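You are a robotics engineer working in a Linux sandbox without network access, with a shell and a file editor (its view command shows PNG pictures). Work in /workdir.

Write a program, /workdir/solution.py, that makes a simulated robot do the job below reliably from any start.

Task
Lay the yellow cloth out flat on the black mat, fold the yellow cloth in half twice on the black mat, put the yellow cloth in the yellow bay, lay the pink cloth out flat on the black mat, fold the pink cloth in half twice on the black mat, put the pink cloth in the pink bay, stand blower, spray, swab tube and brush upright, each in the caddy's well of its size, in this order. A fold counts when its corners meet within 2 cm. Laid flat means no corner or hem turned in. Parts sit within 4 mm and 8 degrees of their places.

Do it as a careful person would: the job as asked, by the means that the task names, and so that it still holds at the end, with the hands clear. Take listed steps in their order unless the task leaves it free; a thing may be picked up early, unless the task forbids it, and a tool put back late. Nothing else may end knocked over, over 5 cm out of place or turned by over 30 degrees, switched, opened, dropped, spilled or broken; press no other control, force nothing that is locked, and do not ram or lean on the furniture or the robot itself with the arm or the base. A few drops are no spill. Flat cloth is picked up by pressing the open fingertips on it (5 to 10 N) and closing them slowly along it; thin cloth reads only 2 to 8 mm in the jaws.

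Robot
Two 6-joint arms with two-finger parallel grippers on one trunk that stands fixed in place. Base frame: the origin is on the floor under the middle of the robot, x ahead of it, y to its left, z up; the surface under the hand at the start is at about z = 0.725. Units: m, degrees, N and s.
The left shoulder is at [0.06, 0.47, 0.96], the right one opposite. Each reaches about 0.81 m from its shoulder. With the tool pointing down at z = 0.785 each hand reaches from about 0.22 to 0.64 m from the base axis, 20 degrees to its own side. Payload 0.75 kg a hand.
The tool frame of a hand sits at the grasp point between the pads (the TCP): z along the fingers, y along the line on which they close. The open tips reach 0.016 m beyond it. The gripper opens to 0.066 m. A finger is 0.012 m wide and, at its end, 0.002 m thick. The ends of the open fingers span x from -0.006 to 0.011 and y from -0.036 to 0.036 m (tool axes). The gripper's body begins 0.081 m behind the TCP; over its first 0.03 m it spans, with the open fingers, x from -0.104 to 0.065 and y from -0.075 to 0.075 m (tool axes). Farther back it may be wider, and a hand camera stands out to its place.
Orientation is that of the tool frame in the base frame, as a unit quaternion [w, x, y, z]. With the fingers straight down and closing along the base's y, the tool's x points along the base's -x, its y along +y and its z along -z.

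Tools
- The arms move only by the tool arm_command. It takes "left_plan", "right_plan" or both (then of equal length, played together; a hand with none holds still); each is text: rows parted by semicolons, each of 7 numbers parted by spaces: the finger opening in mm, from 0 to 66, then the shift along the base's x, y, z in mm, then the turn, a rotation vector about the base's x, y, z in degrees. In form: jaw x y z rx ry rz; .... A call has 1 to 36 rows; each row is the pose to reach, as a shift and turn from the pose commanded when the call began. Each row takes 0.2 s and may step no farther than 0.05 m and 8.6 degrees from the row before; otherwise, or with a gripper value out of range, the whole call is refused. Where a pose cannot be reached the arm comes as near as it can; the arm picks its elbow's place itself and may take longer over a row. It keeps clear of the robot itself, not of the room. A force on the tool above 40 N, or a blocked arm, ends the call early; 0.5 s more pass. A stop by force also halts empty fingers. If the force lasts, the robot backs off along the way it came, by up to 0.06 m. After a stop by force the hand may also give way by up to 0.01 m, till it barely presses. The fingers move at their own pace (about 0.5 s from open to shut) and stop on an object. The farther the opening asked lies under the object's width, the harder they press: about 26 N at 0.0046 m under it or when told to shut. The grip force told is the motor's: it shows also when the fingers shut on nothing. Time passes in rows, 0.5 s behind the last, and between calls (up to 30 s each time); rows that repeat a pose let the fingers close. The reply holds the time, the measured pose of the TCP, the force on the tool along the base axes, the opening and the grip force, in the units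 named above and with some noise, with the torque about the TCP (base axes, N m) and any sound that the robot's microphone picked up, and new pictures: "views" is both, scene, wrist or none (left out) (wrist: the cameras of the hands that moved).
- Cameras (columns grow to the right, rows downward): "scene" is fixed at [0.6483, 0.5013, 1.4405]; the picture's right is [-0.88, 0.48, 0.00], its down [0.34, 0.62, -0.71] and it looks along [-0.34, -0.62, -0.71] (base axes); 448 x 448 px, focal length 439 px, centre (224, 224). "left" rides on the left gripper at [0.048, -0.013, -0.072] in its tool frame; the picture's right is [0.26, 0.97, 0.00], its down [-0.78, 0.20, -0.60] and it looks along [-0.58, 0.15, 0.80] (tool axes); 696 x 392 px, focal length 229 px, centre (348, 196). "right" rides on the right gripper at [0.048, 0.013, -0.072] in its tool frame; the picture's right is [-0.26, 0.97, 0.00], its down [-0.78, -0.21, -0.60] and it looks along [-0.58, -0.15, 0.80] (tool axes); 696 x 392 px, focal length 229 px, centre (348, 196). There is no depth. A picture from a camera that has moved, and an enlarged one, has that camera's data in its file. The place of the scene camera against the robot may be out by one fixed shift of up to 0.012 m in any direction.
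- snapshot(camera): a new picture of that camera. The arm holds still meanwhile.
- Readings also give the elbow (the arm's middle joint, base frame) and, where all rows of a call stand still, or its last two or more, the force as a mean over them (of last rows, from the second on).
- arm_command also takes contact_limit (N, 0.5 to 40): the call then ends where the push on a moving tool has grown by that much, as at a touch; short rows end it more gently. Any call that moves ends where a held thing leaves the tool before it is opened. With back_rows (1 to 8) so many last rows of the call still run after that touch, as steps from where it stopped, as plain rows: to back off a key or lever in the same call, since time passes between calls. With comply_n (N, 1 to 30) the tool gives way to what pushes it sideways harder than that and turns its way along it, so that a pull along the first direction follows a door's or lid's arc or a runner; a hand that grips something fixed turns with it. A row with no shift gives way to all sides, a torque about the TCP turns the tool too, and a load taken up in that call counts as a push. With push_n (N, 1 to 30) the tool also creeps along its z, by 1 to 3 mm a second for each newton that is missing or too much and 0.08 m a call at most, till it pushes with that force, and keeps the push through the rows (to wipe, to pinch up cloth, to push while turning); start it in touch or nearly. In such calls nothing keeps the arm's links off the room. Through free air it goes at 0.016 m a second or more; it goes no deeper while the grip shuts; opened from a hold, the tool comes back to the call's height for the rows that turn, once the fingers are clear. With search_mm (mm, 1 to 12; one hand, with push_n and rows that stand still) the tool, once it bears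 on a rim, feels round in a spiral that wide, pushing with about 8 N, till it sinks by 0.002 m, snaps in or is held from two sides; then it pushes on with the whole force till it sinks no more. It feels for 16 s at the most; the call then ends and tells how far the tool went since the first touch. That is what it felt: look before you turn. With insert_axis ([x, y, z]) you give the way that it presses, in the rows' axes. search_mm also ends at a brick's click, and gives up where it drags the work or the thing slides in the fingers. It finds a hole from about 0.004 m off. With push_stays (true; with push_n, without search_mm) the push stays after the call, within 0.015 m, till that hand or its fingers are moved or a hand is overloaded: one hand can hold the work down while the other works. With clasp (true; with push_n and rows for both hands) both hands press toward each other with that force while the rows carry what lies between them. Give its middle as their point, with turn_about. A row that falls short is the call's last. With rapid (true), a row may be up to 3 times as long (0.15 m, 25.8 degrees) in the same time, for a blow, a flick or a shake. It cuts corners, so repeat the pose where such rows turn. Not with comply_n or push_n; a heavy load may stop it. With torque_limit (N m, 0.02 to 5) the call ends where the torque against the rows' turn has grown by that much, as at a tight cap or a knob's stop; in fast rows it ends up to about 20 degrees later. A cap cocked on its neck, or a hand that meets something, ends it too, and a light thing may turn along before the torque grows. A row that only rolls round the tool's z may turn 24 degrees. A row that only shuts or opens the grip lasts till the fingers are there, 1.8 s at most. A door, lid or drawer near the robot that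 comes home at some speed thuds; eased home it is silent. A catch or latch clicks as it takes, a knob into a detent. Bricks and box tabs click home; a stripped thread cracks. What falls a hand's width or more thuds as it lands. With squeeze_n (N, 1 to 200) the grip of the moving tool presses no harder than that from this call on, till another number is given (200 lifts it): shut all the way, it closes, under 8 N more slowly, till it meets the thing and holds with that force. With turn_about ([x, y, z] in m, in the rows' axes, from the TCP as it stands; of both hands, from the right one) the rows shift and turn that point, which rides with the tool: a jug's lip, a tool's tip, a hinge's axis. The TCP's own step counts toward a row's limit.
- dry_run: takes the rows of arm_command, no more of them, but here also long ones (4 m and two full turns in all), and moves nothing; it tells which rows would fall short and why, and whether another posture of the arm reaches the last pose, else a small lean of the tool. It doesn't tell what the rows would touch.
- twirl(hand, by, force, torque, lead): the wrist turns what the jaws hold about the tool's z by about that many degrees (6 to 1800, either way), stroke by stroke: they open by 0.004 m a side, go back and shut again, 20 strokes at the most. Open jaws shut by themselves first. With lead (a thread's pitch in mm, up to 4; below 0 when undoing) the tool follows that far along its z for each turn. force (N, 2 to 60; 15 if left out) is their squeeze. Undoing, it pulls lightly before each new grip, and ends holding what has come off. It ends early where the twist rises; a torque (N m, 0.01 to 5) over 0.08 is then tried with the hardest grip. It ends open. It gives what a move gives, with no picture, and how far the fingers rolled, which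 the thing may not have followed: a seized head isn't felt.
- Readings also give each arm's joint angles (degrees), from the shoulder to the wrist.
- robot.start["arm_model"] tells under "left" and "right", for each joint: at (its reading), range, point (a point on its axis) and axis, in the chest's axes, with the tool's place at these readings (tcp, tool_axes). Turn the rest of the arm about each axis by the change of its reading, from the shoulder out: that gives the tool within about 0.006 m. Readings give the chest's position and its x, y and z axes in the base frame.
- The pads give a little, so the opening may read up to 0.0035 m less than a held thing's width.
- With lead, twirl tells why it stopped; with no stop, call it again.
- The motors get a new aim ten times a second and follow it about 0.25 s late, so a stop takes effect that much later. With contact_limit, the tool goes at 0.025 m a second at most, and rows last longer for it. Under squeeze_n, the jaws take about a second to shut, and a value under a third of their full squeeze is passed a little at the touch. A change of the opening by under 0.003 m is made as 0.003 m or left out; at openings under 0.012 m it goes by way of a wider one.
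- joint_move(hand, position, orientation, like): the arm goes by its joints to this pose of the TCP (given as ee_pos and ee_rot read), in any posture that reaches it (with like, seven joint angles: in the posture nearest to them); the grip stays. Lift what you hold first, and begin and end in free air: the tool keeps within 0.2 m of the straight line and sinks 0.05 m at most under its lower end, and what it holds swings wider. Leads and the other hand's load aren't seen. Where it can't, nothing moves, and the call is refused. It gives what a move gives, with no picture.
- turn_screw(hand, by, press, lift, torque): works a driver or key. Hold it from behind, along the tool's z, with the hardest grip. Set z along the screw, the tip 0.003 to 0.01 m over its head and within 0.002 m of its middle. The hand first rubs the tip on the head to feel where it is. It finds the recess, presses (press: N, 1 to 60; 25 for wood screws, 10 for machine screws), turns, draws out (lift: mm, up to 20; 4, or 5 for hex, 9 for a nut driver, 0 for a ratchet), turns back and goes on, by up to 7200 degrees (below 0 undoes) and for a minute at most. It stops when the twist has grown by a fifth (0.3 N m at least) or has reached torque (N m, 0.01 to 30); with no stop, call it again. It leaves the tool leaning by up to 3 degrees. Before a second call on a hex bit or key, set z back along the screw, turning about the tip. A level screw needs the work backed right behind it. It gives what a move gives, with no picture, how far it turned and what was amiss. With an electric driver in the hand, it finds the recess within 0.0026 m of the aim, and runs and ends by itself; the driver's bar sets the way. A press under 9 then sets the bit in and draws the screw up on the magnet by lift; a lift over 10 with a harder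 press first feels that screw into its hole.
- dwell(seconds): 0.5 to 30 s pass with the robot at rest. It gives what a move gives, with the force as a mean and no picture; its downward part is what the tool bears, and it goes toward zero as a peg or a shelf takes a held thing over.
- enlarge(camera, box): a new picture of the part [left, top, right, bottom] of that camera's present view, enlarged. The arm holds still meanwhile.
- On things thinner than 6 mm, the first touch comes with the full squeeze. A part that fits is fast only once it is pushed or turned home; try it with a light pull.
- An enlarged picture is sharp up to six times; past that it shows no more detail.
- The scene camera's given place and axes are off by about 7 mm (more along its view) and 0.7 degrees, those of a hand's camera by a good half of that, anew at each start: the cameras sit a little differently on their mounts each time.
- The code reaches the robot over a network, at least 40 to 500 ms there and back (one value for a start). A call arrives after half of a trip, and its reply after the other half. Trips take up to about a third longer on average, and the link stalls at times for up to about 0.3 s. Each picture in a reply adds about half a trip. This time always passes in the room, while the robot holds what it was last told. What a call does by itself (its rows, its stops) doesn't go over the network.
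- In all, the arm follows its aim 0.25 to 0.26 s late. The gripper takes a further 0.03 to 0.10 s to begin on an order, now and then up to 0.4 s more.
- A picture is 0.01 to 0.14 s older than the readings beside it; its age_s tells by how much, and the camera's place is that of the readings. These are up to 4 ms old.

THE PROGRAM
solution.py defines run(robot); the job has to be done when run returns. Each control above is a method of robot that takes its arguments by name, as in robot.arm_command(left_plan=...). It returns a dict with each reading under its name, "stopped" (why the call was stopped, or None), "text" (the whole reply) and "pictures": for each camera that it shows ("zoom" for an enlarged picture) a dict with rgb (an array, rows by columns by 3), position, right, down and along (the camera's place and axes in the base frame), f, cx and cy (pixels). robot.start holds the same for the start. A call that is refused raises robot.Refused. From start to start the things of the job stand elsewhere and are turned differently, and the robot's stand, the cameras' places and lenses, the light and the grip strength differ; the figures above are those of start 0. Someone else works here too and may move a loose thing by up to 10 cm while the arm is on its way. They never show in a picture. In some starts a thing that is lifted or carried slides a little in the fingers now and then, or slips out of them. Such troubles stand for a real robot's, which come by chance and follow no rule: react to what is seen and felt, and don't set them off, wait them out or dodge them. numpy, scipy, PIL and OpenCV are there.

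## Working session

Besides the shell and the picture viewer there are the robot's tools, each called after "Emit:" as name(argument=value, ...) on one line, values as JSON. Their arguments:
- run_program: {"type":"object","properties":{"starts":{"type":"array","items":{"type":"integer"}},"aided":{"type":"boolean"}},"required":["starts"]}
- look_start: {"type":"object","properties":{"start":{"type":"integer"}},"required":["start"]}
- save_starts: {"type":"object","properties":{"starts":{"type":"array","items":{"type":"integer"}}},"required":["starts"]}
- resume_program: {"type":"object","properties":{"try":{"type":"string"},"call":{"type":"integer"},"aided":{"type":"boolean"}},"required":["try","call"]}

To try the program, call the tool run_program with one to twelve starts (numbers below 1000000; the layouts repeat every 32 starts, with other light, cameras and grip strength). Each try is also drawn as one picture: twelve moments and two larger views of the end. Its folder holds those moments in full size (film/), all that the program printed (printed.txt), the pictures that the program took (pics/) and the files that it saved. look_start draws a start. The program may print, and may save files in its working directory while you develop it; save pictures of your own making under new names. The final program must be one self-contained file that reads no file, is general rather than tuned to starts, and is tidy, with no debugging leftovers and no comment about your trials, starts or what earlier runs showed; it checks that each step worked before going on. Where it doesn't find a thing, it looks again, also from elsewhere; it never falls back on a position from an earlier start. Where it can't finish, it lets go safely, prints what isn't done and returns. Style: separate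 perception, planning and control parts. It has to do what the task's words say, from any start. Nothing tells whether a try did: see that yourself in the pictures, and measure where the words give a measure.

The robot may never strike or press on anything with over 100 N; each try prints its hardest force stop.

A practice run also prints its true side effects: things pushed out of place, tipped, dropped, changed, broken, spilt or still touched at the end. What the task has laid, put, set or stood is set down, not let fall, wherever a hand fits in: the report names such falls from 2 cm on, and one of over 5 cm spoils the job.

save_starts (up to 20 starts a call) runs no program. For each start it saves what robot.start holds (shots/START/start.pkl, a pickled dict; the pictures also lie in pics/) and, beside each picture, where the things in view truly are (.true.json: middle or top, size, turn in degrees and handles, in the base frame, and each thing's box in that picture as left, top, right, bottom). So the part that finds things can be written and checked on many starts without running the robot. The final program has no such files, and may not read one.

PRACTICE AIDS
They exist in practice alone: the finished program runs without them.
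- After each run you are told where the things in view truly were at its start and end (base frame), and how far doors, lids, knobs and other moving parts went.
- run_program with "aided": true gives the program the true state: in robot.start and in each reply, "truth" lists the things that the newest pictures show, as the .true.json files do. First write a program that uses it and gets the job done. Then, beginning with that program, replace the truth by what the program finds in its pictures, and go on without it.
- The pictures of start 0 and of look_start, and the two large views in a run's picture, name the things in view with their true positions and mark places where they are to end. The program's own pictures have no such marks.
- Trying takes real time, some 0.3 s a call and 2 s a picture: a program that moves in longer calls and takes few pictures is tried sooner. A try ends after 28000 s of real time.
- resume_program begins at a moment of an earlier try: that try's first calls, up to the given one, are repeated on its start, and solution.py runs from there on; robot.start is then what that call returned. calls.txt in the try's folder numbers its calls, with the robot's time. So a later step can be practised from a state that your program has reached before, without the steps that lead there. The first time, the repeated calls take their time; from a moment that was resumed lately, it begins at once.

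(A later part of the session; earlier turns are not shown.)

```bash
cd /workdir; cat src/e_job2.py
```

```text
# --------------------------------------------------------------------------------------
# The job: one cloth
# --------------------------------------------------------------------------------------
class ClothJob:
    """Lays one cloth flat, folds it twice and puts it in its bay, looking after each move."""

    MOVES = 30
    ATTEMPTS = 10

    def __init__(self, rig, colour):
        self.rig, self.colour = rig, colour
        self.other_colour = next(other for other in BAY_CENTRES if other != colour)
        self.table = Table(rig.kinematics, rig.calibration.place("mat"), rig.calibration.place("caddy"), np.zeros((0, 2)))
        self.bay = self.table.caddy.apply(at_height(BAY_CENTRES[colour], 0.0))[:2]
        self.history, self.expected, self.leeway = History(), None, 0.0

    def silhouette(self, view, grid, colour):
        return cloth_silhouette(view, colour, grid, barred=over_caddy(self.table.caddy, grid.points(0.0), 0.003))

    def places_to_look(self):
        """Where the cloth should be, then where the scene camera shows it, then all over the table."""
        if self.expected is not None:
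            yield self.expected
        self.rig.rest(*HANDS)
        shape = self.silhouette(self.rig.look("scene"), Grid(np.array([0.15, -0.6]), np.array([0.8, 0.55]), 0.002), self.colour)
        if shape:
            yield shape.centre
        yield from (self.table.on_mat(0.0, y) for y in (0.0, 0.25, 0.45))

    def find(self, cover=0.16):
        """The cloth's silhouette, from a viewpoint that shows all of it."""
        for centre in self.places_to_look():
            best = None
            for attempt in range(3):
                hand = "left" if centre[1] > (0.08 if attempt < 2 else -0.05) else "right"
                view, grid = self.rig.survey(hand, centre, cover + 0.02 * attempt, 0.07)
                shape = self.silhouette(view, grid, self.colour)
                if shape is None:
                    break
                best = min(best or shape, shape, key=lambda found: found.hidden)
                if shape.hidden < 0.015:
                    break
                dbg("hidden", shape.hidden); draw(shape, view, "hidden")  #dbg
                centre = (shape.rim.min(axis=0) + shape.rim.max(axis=0)) / 2
            if best:
                other = self.silhouette(view, grid, self.other_colour)
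                self.table.other_cloth = other.rim if other else self.table.other_cloth
                self.expected = best.centre
                report(self, best); checkpoint(self, 'see')  #dbg
                return best
        raise Unfinished(f"the {self.colour} cloth was not found")

    def lies_open(self, quad):
        """Whether the cloth lies on the mat and open but for its very edges."""
        dbg("quad", mm(quad.lengths), "dent bulge blunt skew margin", mm([quad.dent, quad.bulge, quad.blunt, quad.skew, quad.margin_on(self.table.mat, MAT_SIZE)]), mm(quad.blunts))  #dbg
        return (np.all(np.abs(quad.lengths - CLOTH_SIDE + 0.018) < 0.034) and quad.skew < 0.035 and quad.dent < 0.035
                and quad.blunt < 0.04 and quad.margin_on(self.table.mat, MAT_SIZE) > -0.015)

    def stroke_out(self, plan):
        if plan:
            hand, stroke = plan
            if self.rig.approach({hand: stroke}):
                self.rig.iron({hand: stroke})
            self.rig.withdraw([hand])

    def iron(self, sheet):
        """Strokes out the edges that are turned up or in, while that promises to be enough.
        Gives the sheet as it then lies."""
        tried = []
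        for hopeless in (0.038, 0.022):
            lacks = plan_ironing(find_lacks(sheet), tried)
            offsets(self, sheet, "iron"); dbg("lacks", [(each.rank, mm(each.depth)) for each in lacks])  #dbg
            plans = list(filter(None, [ironing_stroke(self.table, lack) for lack in lacks]))
            if not plans or not self.lies_open(sheet) or worst_lack(sheet) > hopeless:
                break
            tried += lacks
            draw(sheet.shape, sheet.shape.view, "iron", [(s.pose.tip[:2], s.pose.tip[:2] + 1.8 * s.drift[:2]) for _, s in plans])  #dbg
            for plan in plans:
                self.stroke_out(plan)
            sheet = Quad(self.find())
        return sheet

    def lay_flat(self):
        """Spreads the cloth by ever better corners, and irons it, till it lies flat on the mat."""
        best_area, idle, tolerance = 0.0, 0, 0.012
        for _ in range(self.MOVES):
            sheet = Quad(self.find())
            if self.table.is_crowded and self.make_room():
                continue
            if self.lies_open(sheet):
                sheet = self.iron(sheet)
                dbg("worst", mm(worst_lack(sheet)))  #dbg
                if worst_lack(sheet) < tolerance and sheet.skew < 0.02 and sheet.margin_on(self.table.mat, MAT_SIZE) > -0.008:
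                    return sheet
                tolerance += 0.001
            shape = sheet.shape
            best_area, idle = (shape.area, 0) if shape.area > best_area + 0.003 else (best_area, idle + 1)
            self.history.in_vain = idle > 0 and shape.area < 0.8 * CLOTH_SIDE ** 2
            stuck = idle > 3 and self.history.in_vain
            spread = None if stuck else plan_spread(self.table, shape, self.history)
            if spread:
                show(shape, "spread", spread.grasps, spread.handles)  #dbg
                (self.lay_by_hem if spread.lay else self.spread)(spread)
                continue
            drag = plan_drag(self.table, shape, self.history)
            if drag is None:
                raise Unfinished(f"the {self.colour} cloth is out of reach")
            show(shape, "drag", {drag.hand: drag.grasp}, {drag.hand: drag.handle})  #dbg
            self.drag(drag)
            best_area, idle = 0.0, 0
        raise Unfinished(f"the {self.colour} cloth could not be laid flat")

    def make_room(self):
        """Drags the other cloth away from the mat. Gives whether it could be reached."""
        other = ClothJob(self.rig, self.other_colour)
        other.expected = self.table.other_cloth.mean(axis=0)
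        shape = other.find()
        plan = plan_drag(other.table, shape, other.history, aside=True) or plan_drag(other.table, shape, other.history)
        if plan:
            show(shape, "drag", {plan.hand: plan.grasp}, {plan.hand: plan.handle}); dbg("ROOM")  #dbg
            other.drag(plan)
            self.table.other_cloth, self.history = np.zeros((0, 2)), History()
        return plan is not None

    def take(self, grasps, handles):
        """Takes hold and lifts a little. If a hand is empty, lets go again and notes where."""
        rig = self.rig
        if len(rig.take(grasps)) == len(grasps):
            rig.shift({hand: 0.025 * UP for hand in grasps}, speed=0.08)
            state(rig, grasps, "lifted")  #dbg
        empty = [hand for hand in grasps if hand not in rig.holding(grasps) or rig.jaw[hand] > 0]
        if empty:
            dbg("MISSED", empty)  #dbg
            self.history.missed += [handles[hand].point for hand in empty]
            rig.let_go(grasps)
        return not empty

    def set_down(self, hands):
        """After a move was cut short: lowers whatever the hands hold on to the table."""
        rig = self.rig
        dbg("SET DOWN")  #dbg
        ends = {hand: rig.pose(hand) for hand in hands}
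        aside = at_height(self.table.on_mat(0.0, 0.05) - np.mean([pose.tip[:2] for pose in ends.values()], axis=0), 0.0)
        for height in (max(0.82, *(pose.tip[2] for pose in ends.values())), MAT_Z + 0.035):
            rig.follow({hand: leaning_into_reach(rig.kinematics[hand], tip_pose(at_height(pose.tip + aside, height), pose.R))
                        for hand, pose in ends.items()}, speed=0.12)
        rig.let_go(hands)
        self.history, self.expected = History(), self.table.on_mat(0.0, 0.05)

    def drag(self, plan):
        rig, hand = self.rig, plan.hand
        if not self.take({hand: plan.grasp}, {hand: plan.handle}):
            return
        if rig.pursue({hand: plan.rise}, pause=2) or rig.pursue({hand: plan.lay}):
            return self.set_down([hand])
        rig.let_go([hand])
        start, end = plan.rise[-1].tip[:2], plan.lay[-1].tip[:2]
        self.history = History(unit(start - end), [end] * int(plan.handle.merit > 0.9))
        self.expected = end + 0.15 * self.history.trail

    def tauten(self, span, now):
        """Draws the hands apart till the cloth between them is taut. Gives its length, or None."""
        rig, now = self.rig, now.copy()
        length = span_state({hand: rig.pose(hand) for hand in HANDS})[4]
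        for step in range(10):
            now[4] += 0.022
            stop = rig.follow(span.paths([now]), speed=0.07, pause=1)
            before, length = length, span_state({hand: rig.pose(hand) for hand in HANDS})[4]
            pull = (rig.force("right") - rig.force("left"))[:2] @ direction(now[3])
            dbg("tauten", mm([now[4], length, length - before]), round(pull, 1))  #dbg
            if stop or len(rig.holding(HANDS)) < 2 or length > 0.34:
                break
            if pull > 16 or step and length - before < 0.01:
                return length - 0.004
        return None

    def spread(self, plan):
        """Hangs the cloth from both hands, draws it taut and trails it out."""
        rig, span = self.rig, plan.span
        if not self.take(plan.grasps, plan.handles):
            return
        *up, hanging = rise(self.table, {hand: rig.pose(hand) for hand in HANDS})
        if rig.pursue(span.paths([*up, hanging])):
            return self.set_down(HANDS)
        taut = self.tauten(span, hanging)
        length = taut or span_state({hand: rig.pose(hand) for hand in HANDS})[4]
        start, *lay = outward_lay(self.table, length)
        state(rig, HANDS, "taut neat False")  #dbg
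        if (rig.pursue(span.paths(between([*hanging[:4], length, 0.0], start, 3)), pause=3)
                or rig.pursue(span.paths(lay), speed=0.15, pause=1)):
            return self.set_down(HANDS)
        ends = [rig.pose(hand).tip[:2] for hand in HANDS if plan.handles[hand].merit > 0.9]
        rig.let_go(HANDS)
        self.history = History(direction(180), ends, doubled=taut is not None and taut > 0.255)
        self.expected = lay[-1][:2] + 0.115 * self.history.trail

    def lay_by_hem(self, plan):
        """Hangs the cloth from the ends of a hem and trails it on to the mat."""
        rig, span, (start, *lay) = self.rig, plan.span, plan.lay
        if not self.take(plan.grasps, plan.handles):
            return
        if rig.pursue(span.paths(rise(self.table, {hand: rig.pose(hand) for hand in HANDS}, plan.lay) + [start]), pause=5):
            return self.set_down(HANDS)
        rig.settle(HANDS, 0.002, 2, (0, 0, 1))
        state(rig, HANDS, "taut neat Out")  #dbg
        if rig.pursue(span.paths(lay), speed=0.15, pause=1):
            return self.set_down(HANDS)
        state(rig, HANDS, "laid")  #dbg
        onward = unit(lay[-1][:2] - start[:2])
        self.unroll({hand: unit(onward + 0.27 * side * direction(start[3])) for hand, side in SIDES.items()})
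        self.history, self.expected = History(direction(180)), lay[-1][:2] - 0.1 * onward

    def unroll(self, ways):
        """Lets go of an edge that was trailed to its place, and strokes out what the fingers had rolled up."""
        rig = self.rig
        strokes = unrolling_strokes(rig.kinematics, {hand: rig.pose(hand) for hand in ways}, ways)
        dbg("unroll", list(strokes))  #dbg
        rig.grip({hand: 34.0 for hand in ways})
        rig.shift({hand: 0.03 * UP for hand in ways}, speed=0.1)
        if strokes:
            rig.iron(strokes)
        rig.withdraw(ways)

    def sweep_off(self, span, lay):
        """Opens the hands a little and goes on, so that the trailing fingers lay down what was held."""
        now, onward = lay[-1], np.array([*unit(lay[-1][:2] - lay[-2][:2]), 0.0, 0.0, 0.0, 0.0])
        self.rig.grip({hand: 26.0 for hand in HANDS})
        self.rig.follow(span.paths([now + 0.03 * onward + [0, 0, 0.002, 0, 0, 0],
                                    now + 0.04 * onward + [0, 0, 0.05, 0, 0.03, -now[5]]]), speed=0.08)
        self.rig.withdraw(HANDS)

    def fold_lengthwise(self, sheet):
        """Lifts the cloth by the middles of its side hems and trails it on to the mat, doubled."""
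        rig = self.rig
        plan = plan_first_fold(self.table, sheet, self.bay)
        if plan is None:
            return None
        grasps, span, end = plan
        show(sheet.shape, "fold1", grasps)  #dbg
        if len(rig.take(grasps)) < 2:
            rig.let_go(HANDS)
            return None
        up, lay = first_fold_states(span_state({hand: rig.pose(hand) for hand in HANDS}), end)
        if rig.pursue(span.paths(up), speed=0.1, pause=2) or rig.pursue(span.paths(lay), speed=0.1, pause=1):
            self.set_down(HANDS)
            return None
        state(rig, HANDS, "laid")  #dbg
        self.sweep_off(span, lay)
        self.expected = lay[-1][:2] + [0.055, 0.0]
        strip = Quad(self.find(0.14))
        dbg("strip", mm(strip.lengths), "dent bulge blunt skew margin", mm([strip.dent, strip.bulge, strip.blunt, strip.skew, strip.margin_on(self.table.mat, MAT_SIZE)]))  #dbg
        show(strip.shape, "strip", {}); offsets(self, strip, "strip"); checkpoint(self, "strip")  #dbg
        return strip if is_neat_strip(strip) else None

    def fold_across(self, strip):
        """Scoops up both layers of the strip's right end and turns that half over on to the left one."""
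        rig, hand = self.rig, "right"
        arm = rig.kinematics[hand]
        grasp = next(iter(scoops(arm, at_height(strip.rim_at(0), MAT_Z), strip.inward(0), 33.0, 7.5, drift=0.014)), None)
        if grasp is None or not rig.take({hand: grasp}):
            rig.let_go([hand])
            return None
        along = unit(strip.middle_of(2) - strip.middle_of(0))
        if rig.pursue({hand: second_fold_path(arm, grasp, strip.middle_of(2) - 0.022 * along)}, speed=0.1, pause=1):
            self.set_down([hand])
            return None
        rig.settle([hand], 0.003, 2)
        state(rig, [hand], "laid")  #dbg
        self.unroll({hand: along})
        rig.look("scene"); spread_of(self.colour)  #dbg
        self.stroke_out(ironing_stroke(self.table, Lack(strip.corners[2] + 0.004 * left_of(along), direction(heading(along) - 30), 0.03, 0)))
        self.expected = strip.centre + 0.06 * along
        return self.inspect_packet()

    def inspect_packet(self):
        """The twice folded cloth if it is neat, or gets so once its top corner is stroked out; else None."""
        packet = Packet(self.find(0.1))
        report_packet(self, packet)  #dbg
        if packet.is_compact(self.leeway) and not packet.is_neat(self.leeway):
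            lack = packet.corners[2] - packet.face[2]
            self.stroke_out(ironing_stroke(self.table, Lack(packet.face[2] - 0.008 * unit(packet.inward(0) + packet.inward(3)), unit(lack), norm(lack), 0)))
            packet = Packet(self.find(0.1))
            report_packet(self, packet)  #dbg
        return packet if packet.is_neat(self.leeway) else None

    def stow(self, packet):
        """Draws the folded cloth by its fold, low over the caddy's wall, into its bay."""
        rig, hand = self.rig, "right"
        arm = rig.kinematics[hand]
        grasp = next(iter(scoops(arm, at_height(packet.middle_of(0), MAT_Z), packet.inward(0), 32.0, 12.0, drift=0.014, force=7.0)), None)
        if grasp is None or not rig.take({hand: grasp}):
            rig.let_go([hand])
            return False
        way, sweep = stowing_paths(arm, grasp, rig.pose(hand).tip[:2], self.bay, self.table.caddy)
        if rig.pursue({hand: way}, speed=0.08, pause=1):
            self.set_down([hand])
            return False
        rig.settle([hand], 0.003, 2)
        state(rig, [hand], "laid")  #dbg
        rig.grip({hand: 22.0})
        rig.follow({hand: sweep}, speed=0.06)
        return True

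    def view_of_bay(self):
        return self.rig.survey("right", self.bay, 0.085, 0.02, (0.3,))[0]

    def even_out(self):
        """Pushes back the top layer, which slips in the stowing. Gives whether the cloth then lies well in its bay."""
        caddy = self.table.caddy
        for tries_left in (2, 1, 0):
            view = self.view_of_bay()
            face = stowed_face(view, self.colour, self.bay, caddy)
            report_bay(self, view, face)  #dbg
            if face is None:
                return False
            lengths = side_lengths(face)
            strokes = evening_nudges(self.rig.kinematics["right"], lengths, self.bay, caddy)
            if not (tries_left and strokes):
                return bool(np.all(np.abs(lengths - CLOTH_SIDE / 2) < 0.014 + self.leeway))
            self.rig.nudge("right", strokes[0])

    def fetch(self):
        """Takes the cloth out of its bay again, if it lies there."""
        for _ in range(3):
            heap = heap_in_bay(self.view_of_bay(), self.colour, self.bay)
            plan = None if heap is None else plan_fetch(self.table, heap)
            dbg("FETCH", heap, plan is not None)  #dbg
            if plan is None:
                return
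            self.drag(plan)

    def do(self):
        _ST["cloth"] = self.colour  #dbg
        for attempt in range(self.ATTEMPTS):
            self.leeway = 0.001 * max(0, attempt - 2)
            sheet = self.lay_flat()
            checkpoint(self, "flat")  #dbg
            strip = self.fold_lengthwise(sheet)
            packet = strip and self.fold_across(strip)
            if packet and self.stow(packet) and self.even_out():
                dbg("STOWED", self.colour, attempt)  #dbg
                return
            self.history = History(direction(0), doubled=True)
            if packet:
                self.fetch()
        raise Unfinished(f"the {self.colour} cloth could not be folded and put in its bay")
```

```bash
cd /workdir; cat src/b_perception2.py; cat src/f_run.py
```

```text
# --------------------------------------------------------------------------------------
# Perception: the cloths
# --------------------------------------------------------------------------------------
@dataclass
class Corner:
    """A convex point of a silhouette, with the directions in which its two edges leave it."""

    point: np.ndarray
    ahead: np.ndarray
    behind: np.ndarray
    crookedness: float
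    index: int

    @property
    def inward(self):
        return unit(self.ahead + self.behind)

    @property
    def angle(self):
        return float(np.degrees(np.arccos(np.clip(self.ahead @ self.behind, -1, 1))))


def fit_line(points):
    """Middle, direction (from the first point to the last) and scatter of points on a line."""
    middle = points.mean(axis=0)
    _, spread, axes = np.linalg.svd(points - middle, full_matrices=False)
    return middle, axes[0] * np.sign(axes[0] @ (points[-1] - points[0])), spread[1] / np.sqrt(len(points))


def crossing(a, along_a, b, along_b):
    return a + along_a * np.linalg.lstsq(np.stack([along_a, -along_b], axis=1), b - a, rcond=None)[0][0]


def shadow_lines(light, mask):
    """How much darker than its surroundings each cell of the mask is: layers' edges and creases."""
    fine, coarse = (ndimage.gaussian_filter(np.log(light + 5) * mask, blur) / np.maximum(ndimage.gaussian_filter(1.0 * mask, blur), 0.001)
                    for blur in (1, 4))
    return (coarse - fine) * mask


class Silhouette:
    """The shape of a cloth seen from above. Its rim runs anticlockwise, a point each mm."""

    def __init__(self, view, grid, mask):
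        self.view, self.grid, self.mask = view, grid, mask
        light, known = grid.sample(view, view.rgb.max(axis=2).astype(np.float32), CLOTH_Z)
        self.shadows = shadow_lines(light, ndimage.binary_erosion(mask, iterations=3))
        cells = max(cv2.findContours(mask.astype(np.uint8), cv2.RETR_EXTERNAL, cv2.CHAIN_APPROX_NONE)[0], key=len)[:, 0, ::-1]
        unknown = cv2.dilate(np.pad(~known, 1, constant_values=True).astype(np.uint8), np.ones((7, 7), np.uint8))[1:-1, 1:-1]
        self.hidden = float(unknown[cells[:, 0], cells[:, 1]].sum() * grid.step)
        rim = ndimage.gaussian_filter1d(grid.places(cells), 1.5, axis=0, mode="wrap")
        if np.sum(rim[:, 0] * np.roll(rim[:, 1], -1) - rim[:, 1] * np.roll(rim[:, 0], -1)) < 0:
            rim = rim[::-1]
        run = np.concatenate([[0], np.cumsum(np.linalg.norm(np.diff(rim, axis=0), axis=1))])
        self.rim = np.stack([np.interp(np.arange(0, run[-1], 0.001), run, rim[:, k]) for k in (0, 1)], axis=1)
        self.area = float(mask.sum() * grid.step ** 2)
        self.centre = grid.places(np.argwhere(mask).mean(axis=0))
        self.corners = self.find_corners()

    def stretch(self, first, last):
        """The rim's points from one index to another, in that order."""
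        return self.rim[np.arange(first, last, 1 if last > first else -1) % len(self.rim)]

    def find_corners(self, arm=22):
        ahead, behind = np.roll(self.rim, -arm, axis=0) - self.rim, self.rim - np.roll(self.rim, arm, axis=0)
        bend = np.arctan2(behind[:, 0] * ahead[:, 1] - behind[:, 1] * ahead[:, 0], (behind * ahead).sum(axis=1))
        peaks = (bend == ndimage.maximum_filter1d(bend, 2 * arm + 1, mode="wrap")) & (bend > np.radians(24))
        corners = []
        for index in np.flatnonzero(peaks):
            (a, ahead, off_a), (b, behind, off_b) = (fit_line(self.stretch(index + 5 * way, index + 40 * way)) for way in (1, -1))
            point = crossing(a, ahead, b, behind)
            blunt = norm(point - self.rim[index])
            corners.append(Corner(point if blunt < 0.005 else self.rim[index], ahead, behind,
                                  max(off_a, off_b, 0.2 * blunt), int(index)))
        return corners

    def inward(self, index, arm=25):
        """The direction into the cloth at a point of the rim."""
        return left_of(unit(self.rim[(index + arm) % len(self.rim)] - self.rim[index - arm]))

    def covers(self, places):
        cells = np.moveaxis(self.grid.cells(places), -1, 0)
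        return ndimage.map_coordinates(self.mask.astype(np.uint8), cells.reshape(2, -1), order=0).reshape(cells.shape[1:]) > 0

    def shadow_near(self, place, reach):
        """The strength of the shadow lines within reach of a place."""
        return float(np.percentile(self.shadows[np.linalg.norm(self.grid.points(0.0)[..., :2] - place, axis=2) < reach], 98))

    def section(self, place, along, reach):
        """From where to where the cloth lies on a line through `place`, within `reach` of it."""
        steps = np.arange(-reach, reach, 0.001)
        runs, count = ndimage.label(self.covers(place + steps[:, None] * along))
        if not count:
            return 0.0, 0.0
        run = steps[runs == runs[np.where(runs > 0, np.abs(steps), np.inf).argmin()]]
        return float(run[0]), float(run[-1])

    def extent(self, along):
        return float((self.rim @ along).min()), float((self.rim @ along).max())


def over_caddy(caddy, places, margin):
    """Whether places lie within a margin round the caddy, whose frame is given."""
    local = (np.asarray(places)[..., :2] - caddy.p[:2]) @ caddy.R[:2, :2]
    return np.all((local > CADDY_BOX[0] - margin) & (local < CADDY_BOX[1] + margin), axis=-1)


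def largest_patch(mask):
    mask = ndimage.binary_fill_holes(cv2.morphologyEx(mask.astype(np.uint8), cv2.MORPH_OPEN, np.ones((3, 3), np.uint8)))
    patches, count = ndimage.label(mask)
    return patches == 1 + np.bincount(patches.ravel(), minlength=2)[1:].argmax()


def cloth_silhouette(view, colour, grid, barred=False):
    """The largest patch of the colour outside the barred cells, or None."""
    strength, known = grid.sample(view, colour_strength(view.rgb, colour), CLOTH_Z)
    allowed = known & ~np.asarray(barred)
    core = largest_patch((strength > 0.12) & allowed)
    if core.sum() * grid.step ** 2 < 0.003:
        return None
    distance = ndimage.distance_transform_edt(~core) * grid.step
    around = np.median(np.clip(strength[(distance > 0.005) & (distance < 0.015)], -0.12, 0.05))
    mask = (strength > (np.median(strength[core]) + around) / 2) & allowed & (distance < 0.02)
    return Silhouette(view, grid, largest_patch(mask))


class Quad:
    """The four straight sides that fit a silhouette best. The corners run near right, far
    right, far left, near left; side k leads from corner k to the next."""

    def __init__(self, shape):
        self.shape = shape
        box = cv2.boxPoints(cv2.minAreaRect((1000 * shape.rim).astype(np.float32))).astype(float) / 1000
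        box = box[np.argsort([wrap(heading(corner - box.mean(axis=0))) for corner in box])]
        sides = [self.fit_side(start, end) for start, end in zip(box, np.roll(box, -1, axis=0))]
        self.corners = np.array([crossing(*sides[k - 1], *sides[k]) for k in range(4)])
        self.centre = self.corners.mean(axis=0)
        self.sides = np.roll(self.corners, -1, axis=0) - self.corners
        self.lengths = side_lengths(self.corners)
        depth = np.min([(shape.rim - corner) @ left_of(unit(side)) for corner, side in zip(self.corners, self.sides)], axis=0)
        from_corners = np.linalg.norm(shape.rim - self.corners[:, None], axis=2)
        self.dent, self.bulge = float(depth[from_corners.min(axis=0) > 0.03].max(initial=0.0)), float(-depth.min())
        self.blunts = from_corners.min(axis=1)
        self.blunt = float(self.blunts.max())
        self.skew = abs(norm(self.corners[2] - self.corners[0]) - norm(self.corners[3] - self.corners[1]))

    def fit_side(self, start, end):
        along = unit(end - start)
        run, depth = (self.shape.rim - start) @ along, (self.shape.rim - start) @ left_of(along)
        near = (run > 0.015) & (run < norm(end - start) - 0.015) & (depth < 0.035)
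        if near.sum() < 10:
            return start, along
        line = np.array([0.0, np.median(depth[near])])
        for _ in range(8):
            line = np.polyfit(run[near], depth[near], 1, w=1 / np.hypot(0.002, depth[near] - np.polyval(line, run[near])))
        return start + line[1] * left_of(along), unit(along + line[0] * left_of(along))

    def middle_of(self, side):
        return self.corners[side] + self.sides[side] / 2

    def rim_at(self, side, onward=0.0):
        """The point of the true rim by the middle of a side, or so far on from it."""
        inside = self.middle_of(side) + onward * unit(self.sides[side]) + 0.02 * self.inward(side)
        return inside + self.shape.section(inside, self.inward(side), 0.04)[0] * self.inward(side)

    def inward(self, side):
        return left_of(unit(self.sides[side]))

    def margin_on(self, frame, size):
        """How far the cloth keeps inside a rectangle of that size round a frame."""
        return float((size / 2 - np.abs((self.shape.rim - frame.p[:2]) @ frame.R[:2, :2])).min())


def best_seam(worth):
    """The smooth path down the rows that gathers the most: its column in each row, and its mean."""
    sums, bends = [worth[0]], np.arange(-3, 4)
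    def ways(row):
        return np.lib.stride_tricks.sliding_window_view(np.pad(row, 3, constant_values=-np.inf), 7) - 0.001 * bends ** 2
    for row in worth[1:]:
        sums.append(ways(sums[-1]).max(axis=1) + row)
    path = [int(sums[-1].argmax())]
    for row in sums[-2::-1]:
        path.append(path[-1] + bends[ways(row)[path[-1]].argmax()])
    return np.array(path[::-1]), sums[-1].max() / len(worth)


def innermost_edge(view, centre, outward, runs, depths, z):
    """The edge of the top layer on one side of a folded cloth: the innermost line, within these
    runs along that side and depths from the centre, where the picture turns sharply darker.
    Gives a point of it and its direction, or None."""
    runs, depths = np.arange(*runs, 0.0005), np.arange(*depths, 0.0005)
    places = centre + depths[:, None] * outward + runs[:, None, None] * left_of(outward)
    pixels = view.project(np.insert(places, 2, z, axis=2).reshape(-1, 3))[0].reshape(places.shape).astype(np.float32)
    light = cv2.GaussianBlur(view.rgb.astype(np.float32).sum(axis=2), (0, 0), 0.6)
    plan = np.log(cv2.remap(light, pixels, None, cv2.INTER_LINEAR, borderMode=cv2.BORDER_REPLICATE) + 10)
    fine, coarse = (ndimage.gaussian_filter(plan, (4, blur), order=(0, 1))[4::8] for blur in (1.5, 5))
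    drops = np.clip(3.76 * (coarse - fine), -0.06, 0.06)
    least, edge = max(0.016, 3.6 * np.median(np.abs(drops[:, :40]))), None
    while True:
        path, strength = best_seam(drops)
        if strength < least:
            return edge
        edge = fit_line(places[4::8][np.arange(len(path)), path])[:2]
        drops[np.arange(len(depths)) > path[:, None] - 4] = -0.06


def top_face(view, centre, axes, z):
    """The corners of the top layer of a cloth that is folded twice, in the order of a Quad's, or None."""
    edges = [innermost_edge(view, centre, way * axes[axis], (-0.045, 0.045), (0.02, 0.087), z)
             for axis, way in ((1, -1), (0, 1), (1, 1), (0, -1))]
    return np.array([crossing(*edges[k - 1], *edges[k]) for k in range(4)]) if all(edges) else None


def side_lengths(corners):
    return np.linalg.norm(np.roll(corners, -1, axis=0) - corners, axis=1)


class Packet(Quad):
    """A cloth that lies folded twice on the mat, its four corners at the far left."""

    def __init__(self, shape):
        super().__init__(shape)
        self.face = top_face(shape.view, self.centre, [self.inward(3), self.inward(0)], MAT_Z + 0.005)

    def is_compact(self, leeway):
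        """Whether no layer sticks out."""
        return self.face is not None and self.lengths.max() < 0.1395 + leeway

    def is_neat(self, leeway):
        """Whether, besides, the top layer is of full size and reaches to the open corner."""
        return (self.is_compact(leeway) and side_lengths(self.face).min() > 0.116 - leeway
                and norm(self.corners[2] - self.face[2]) < 0.017 + leeway)


def shows_colour(view, colour, places, z):
    """The share of these places at which the view shows the colour."""
    pixels = view.project(np.insert(places, 2, z, axis=1))[0]
    return float(np.mean(ndimage.map_coordinates(colour_strength(view.rgb, colour), pixels.T[::-1], order=1) > 0.12))


def stowed_face(view, colour, bay, caddy):
    """The top face of a folded cloth that fills its bay and lies nowhere on the walls, or None."""
    axes = caddy.R[:2, :2].T
    square = np.array([(x, y) for x, y in itertools.product(np.linspace(-1, 1, 21), repeat=2) if max(abs(x), abs(y)) == 1]) @ axes
    if shows_colour(view, colour, bay + 0.035 * square, BAY_Z) < 0.9 or shows_colour(view, colour, bay + 0.09 * square, CADDY_TOP) > 0.03:
        return None
    return top_face(view, bay, axes, BAY_Z + 0.0065)


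def heap_in_bay(view, colour, bay):
    """The place in a bay that lies deepest inside the colour, or None if only its frame shows."""
    grid = Grid(bay - 0.066, bay + 0.066, 0.001)
    strength, known = grid.sample(view, colour_strength(view.rgb, colour), BAY_Z + 0.005)
    depth = ndimage.distance_transform_edt(np.pad((strength > 0.12) & known, 1))[1:-1, 1:-1] * grid.step
    return grid.places(np.unravel_index(depth.argmax(), depth.shape)) if depth.max() > 0.02 else None


def is_neat_strip(strip):
    """Whether a cloth that is folded once has its corners together, going by its outline."""
    return (np.all(np.abs(strip.lengths - CLOTH_SIDE * np.array([0.5, 1, 0.5, 1]) - 0.003) < [0.008, 0.012, 0.008, 0.012])
            and strip.blunt < 0.013 and max(strip.dent, strip.bulge) < 0.009)


@dataclass
class Lack:
    """A place on the rim of an open cloth where so much of it seems turned in. The lower the
    rank, the surer it is that this side, and not the opposite one, is at fault."""

    point: np.ndarray
    outward: np.ndarray
    depth: float
    rank: int


def find_lacks(sheet):
    """Where a nearly open cloth falls short of its full square: blunt corners, and both ends
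    of each line across it that is too short."""
    shape, lacks = sheet.shape, []
    for corner, blunt in zip(sheet.corners, sheet.blunts):
        index = int(np.linalg.norm(shape.rim - corner, axis=1).argmin())
        lacks.append(Lack(shape.rim[index], -shape.inward(index, 8), 1.5 * blunt, 0))
    for side in range(4):
        inward, opposite = sheet.inward(side), (side + 2) % 4
        runs, depths = ((shape.rim - sheet.corners[side]) @ way for way in (unit(sheet.sides[side]), inward))
        for run in np.linspace(0.017, sheet.lengths[side] - 0.017, 9):
            line = np.flatnonzero(np.abs(runs - run) < 0.004)
            if len(line):
                first, last = line[depths[line].argmin()], line[depths[line].argmax()]
                dent_opposite = max(0.0, (shape.rim[last] - sheet.corners[opposite]) @ sheet.inward(opposite))
                depth = CLOTH_SIDE - (depths[last] - depths[first]) - dent_opposite
                here, there = (shape.shadow_near(shape.rim[end] + way * inward, 0.025) for end, way in ((first, 0.015), (last, -0.015)))
                lacks.append(Lack(shape.rim[first], -inward, depth, 0 if depths[first] > 0.005 else 1 if here > there else 2))
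    return lacks


def worst_lack(sheet):
    return max(lack.depth for lack in find_lacks(sheet))


# --------------------------------------------------------------------------------------
# The job: all of it
# --------------------------------------------------------------------------------------
def clear_hands(rig):
    """Opens the hands and takes them up to their places of rest."""
    rig.grip({hand: FULL_OPEN for hand in HANDS}, rows=3)
    rig.rest(*HANDS)


def run(robot):
    rig = Rig(robot)
    items = ItemJob(rig)
    steps = [("find the mat and the caddy", lambda: calibrate(rig))]
    steps += [(f"fold and stow the {colour} cloth", lambda colour=colour: ClothJob(rig, colour).do()) for colour in BAY_CENTRES]
    steps += [(f"stand the {item.name} in its well", lambda item=item: items.stand(item)) for item in ITEMS]
    try:
        while steps:
            steps[0][1]()
            steps.pop(0)
    except (Unfinished, robot.Refused) as trouble:
        print(f"Stopped: {trouble}. Not done: " + "; ".join(name for name, _ in steps))
    clear_hands(rig)
```

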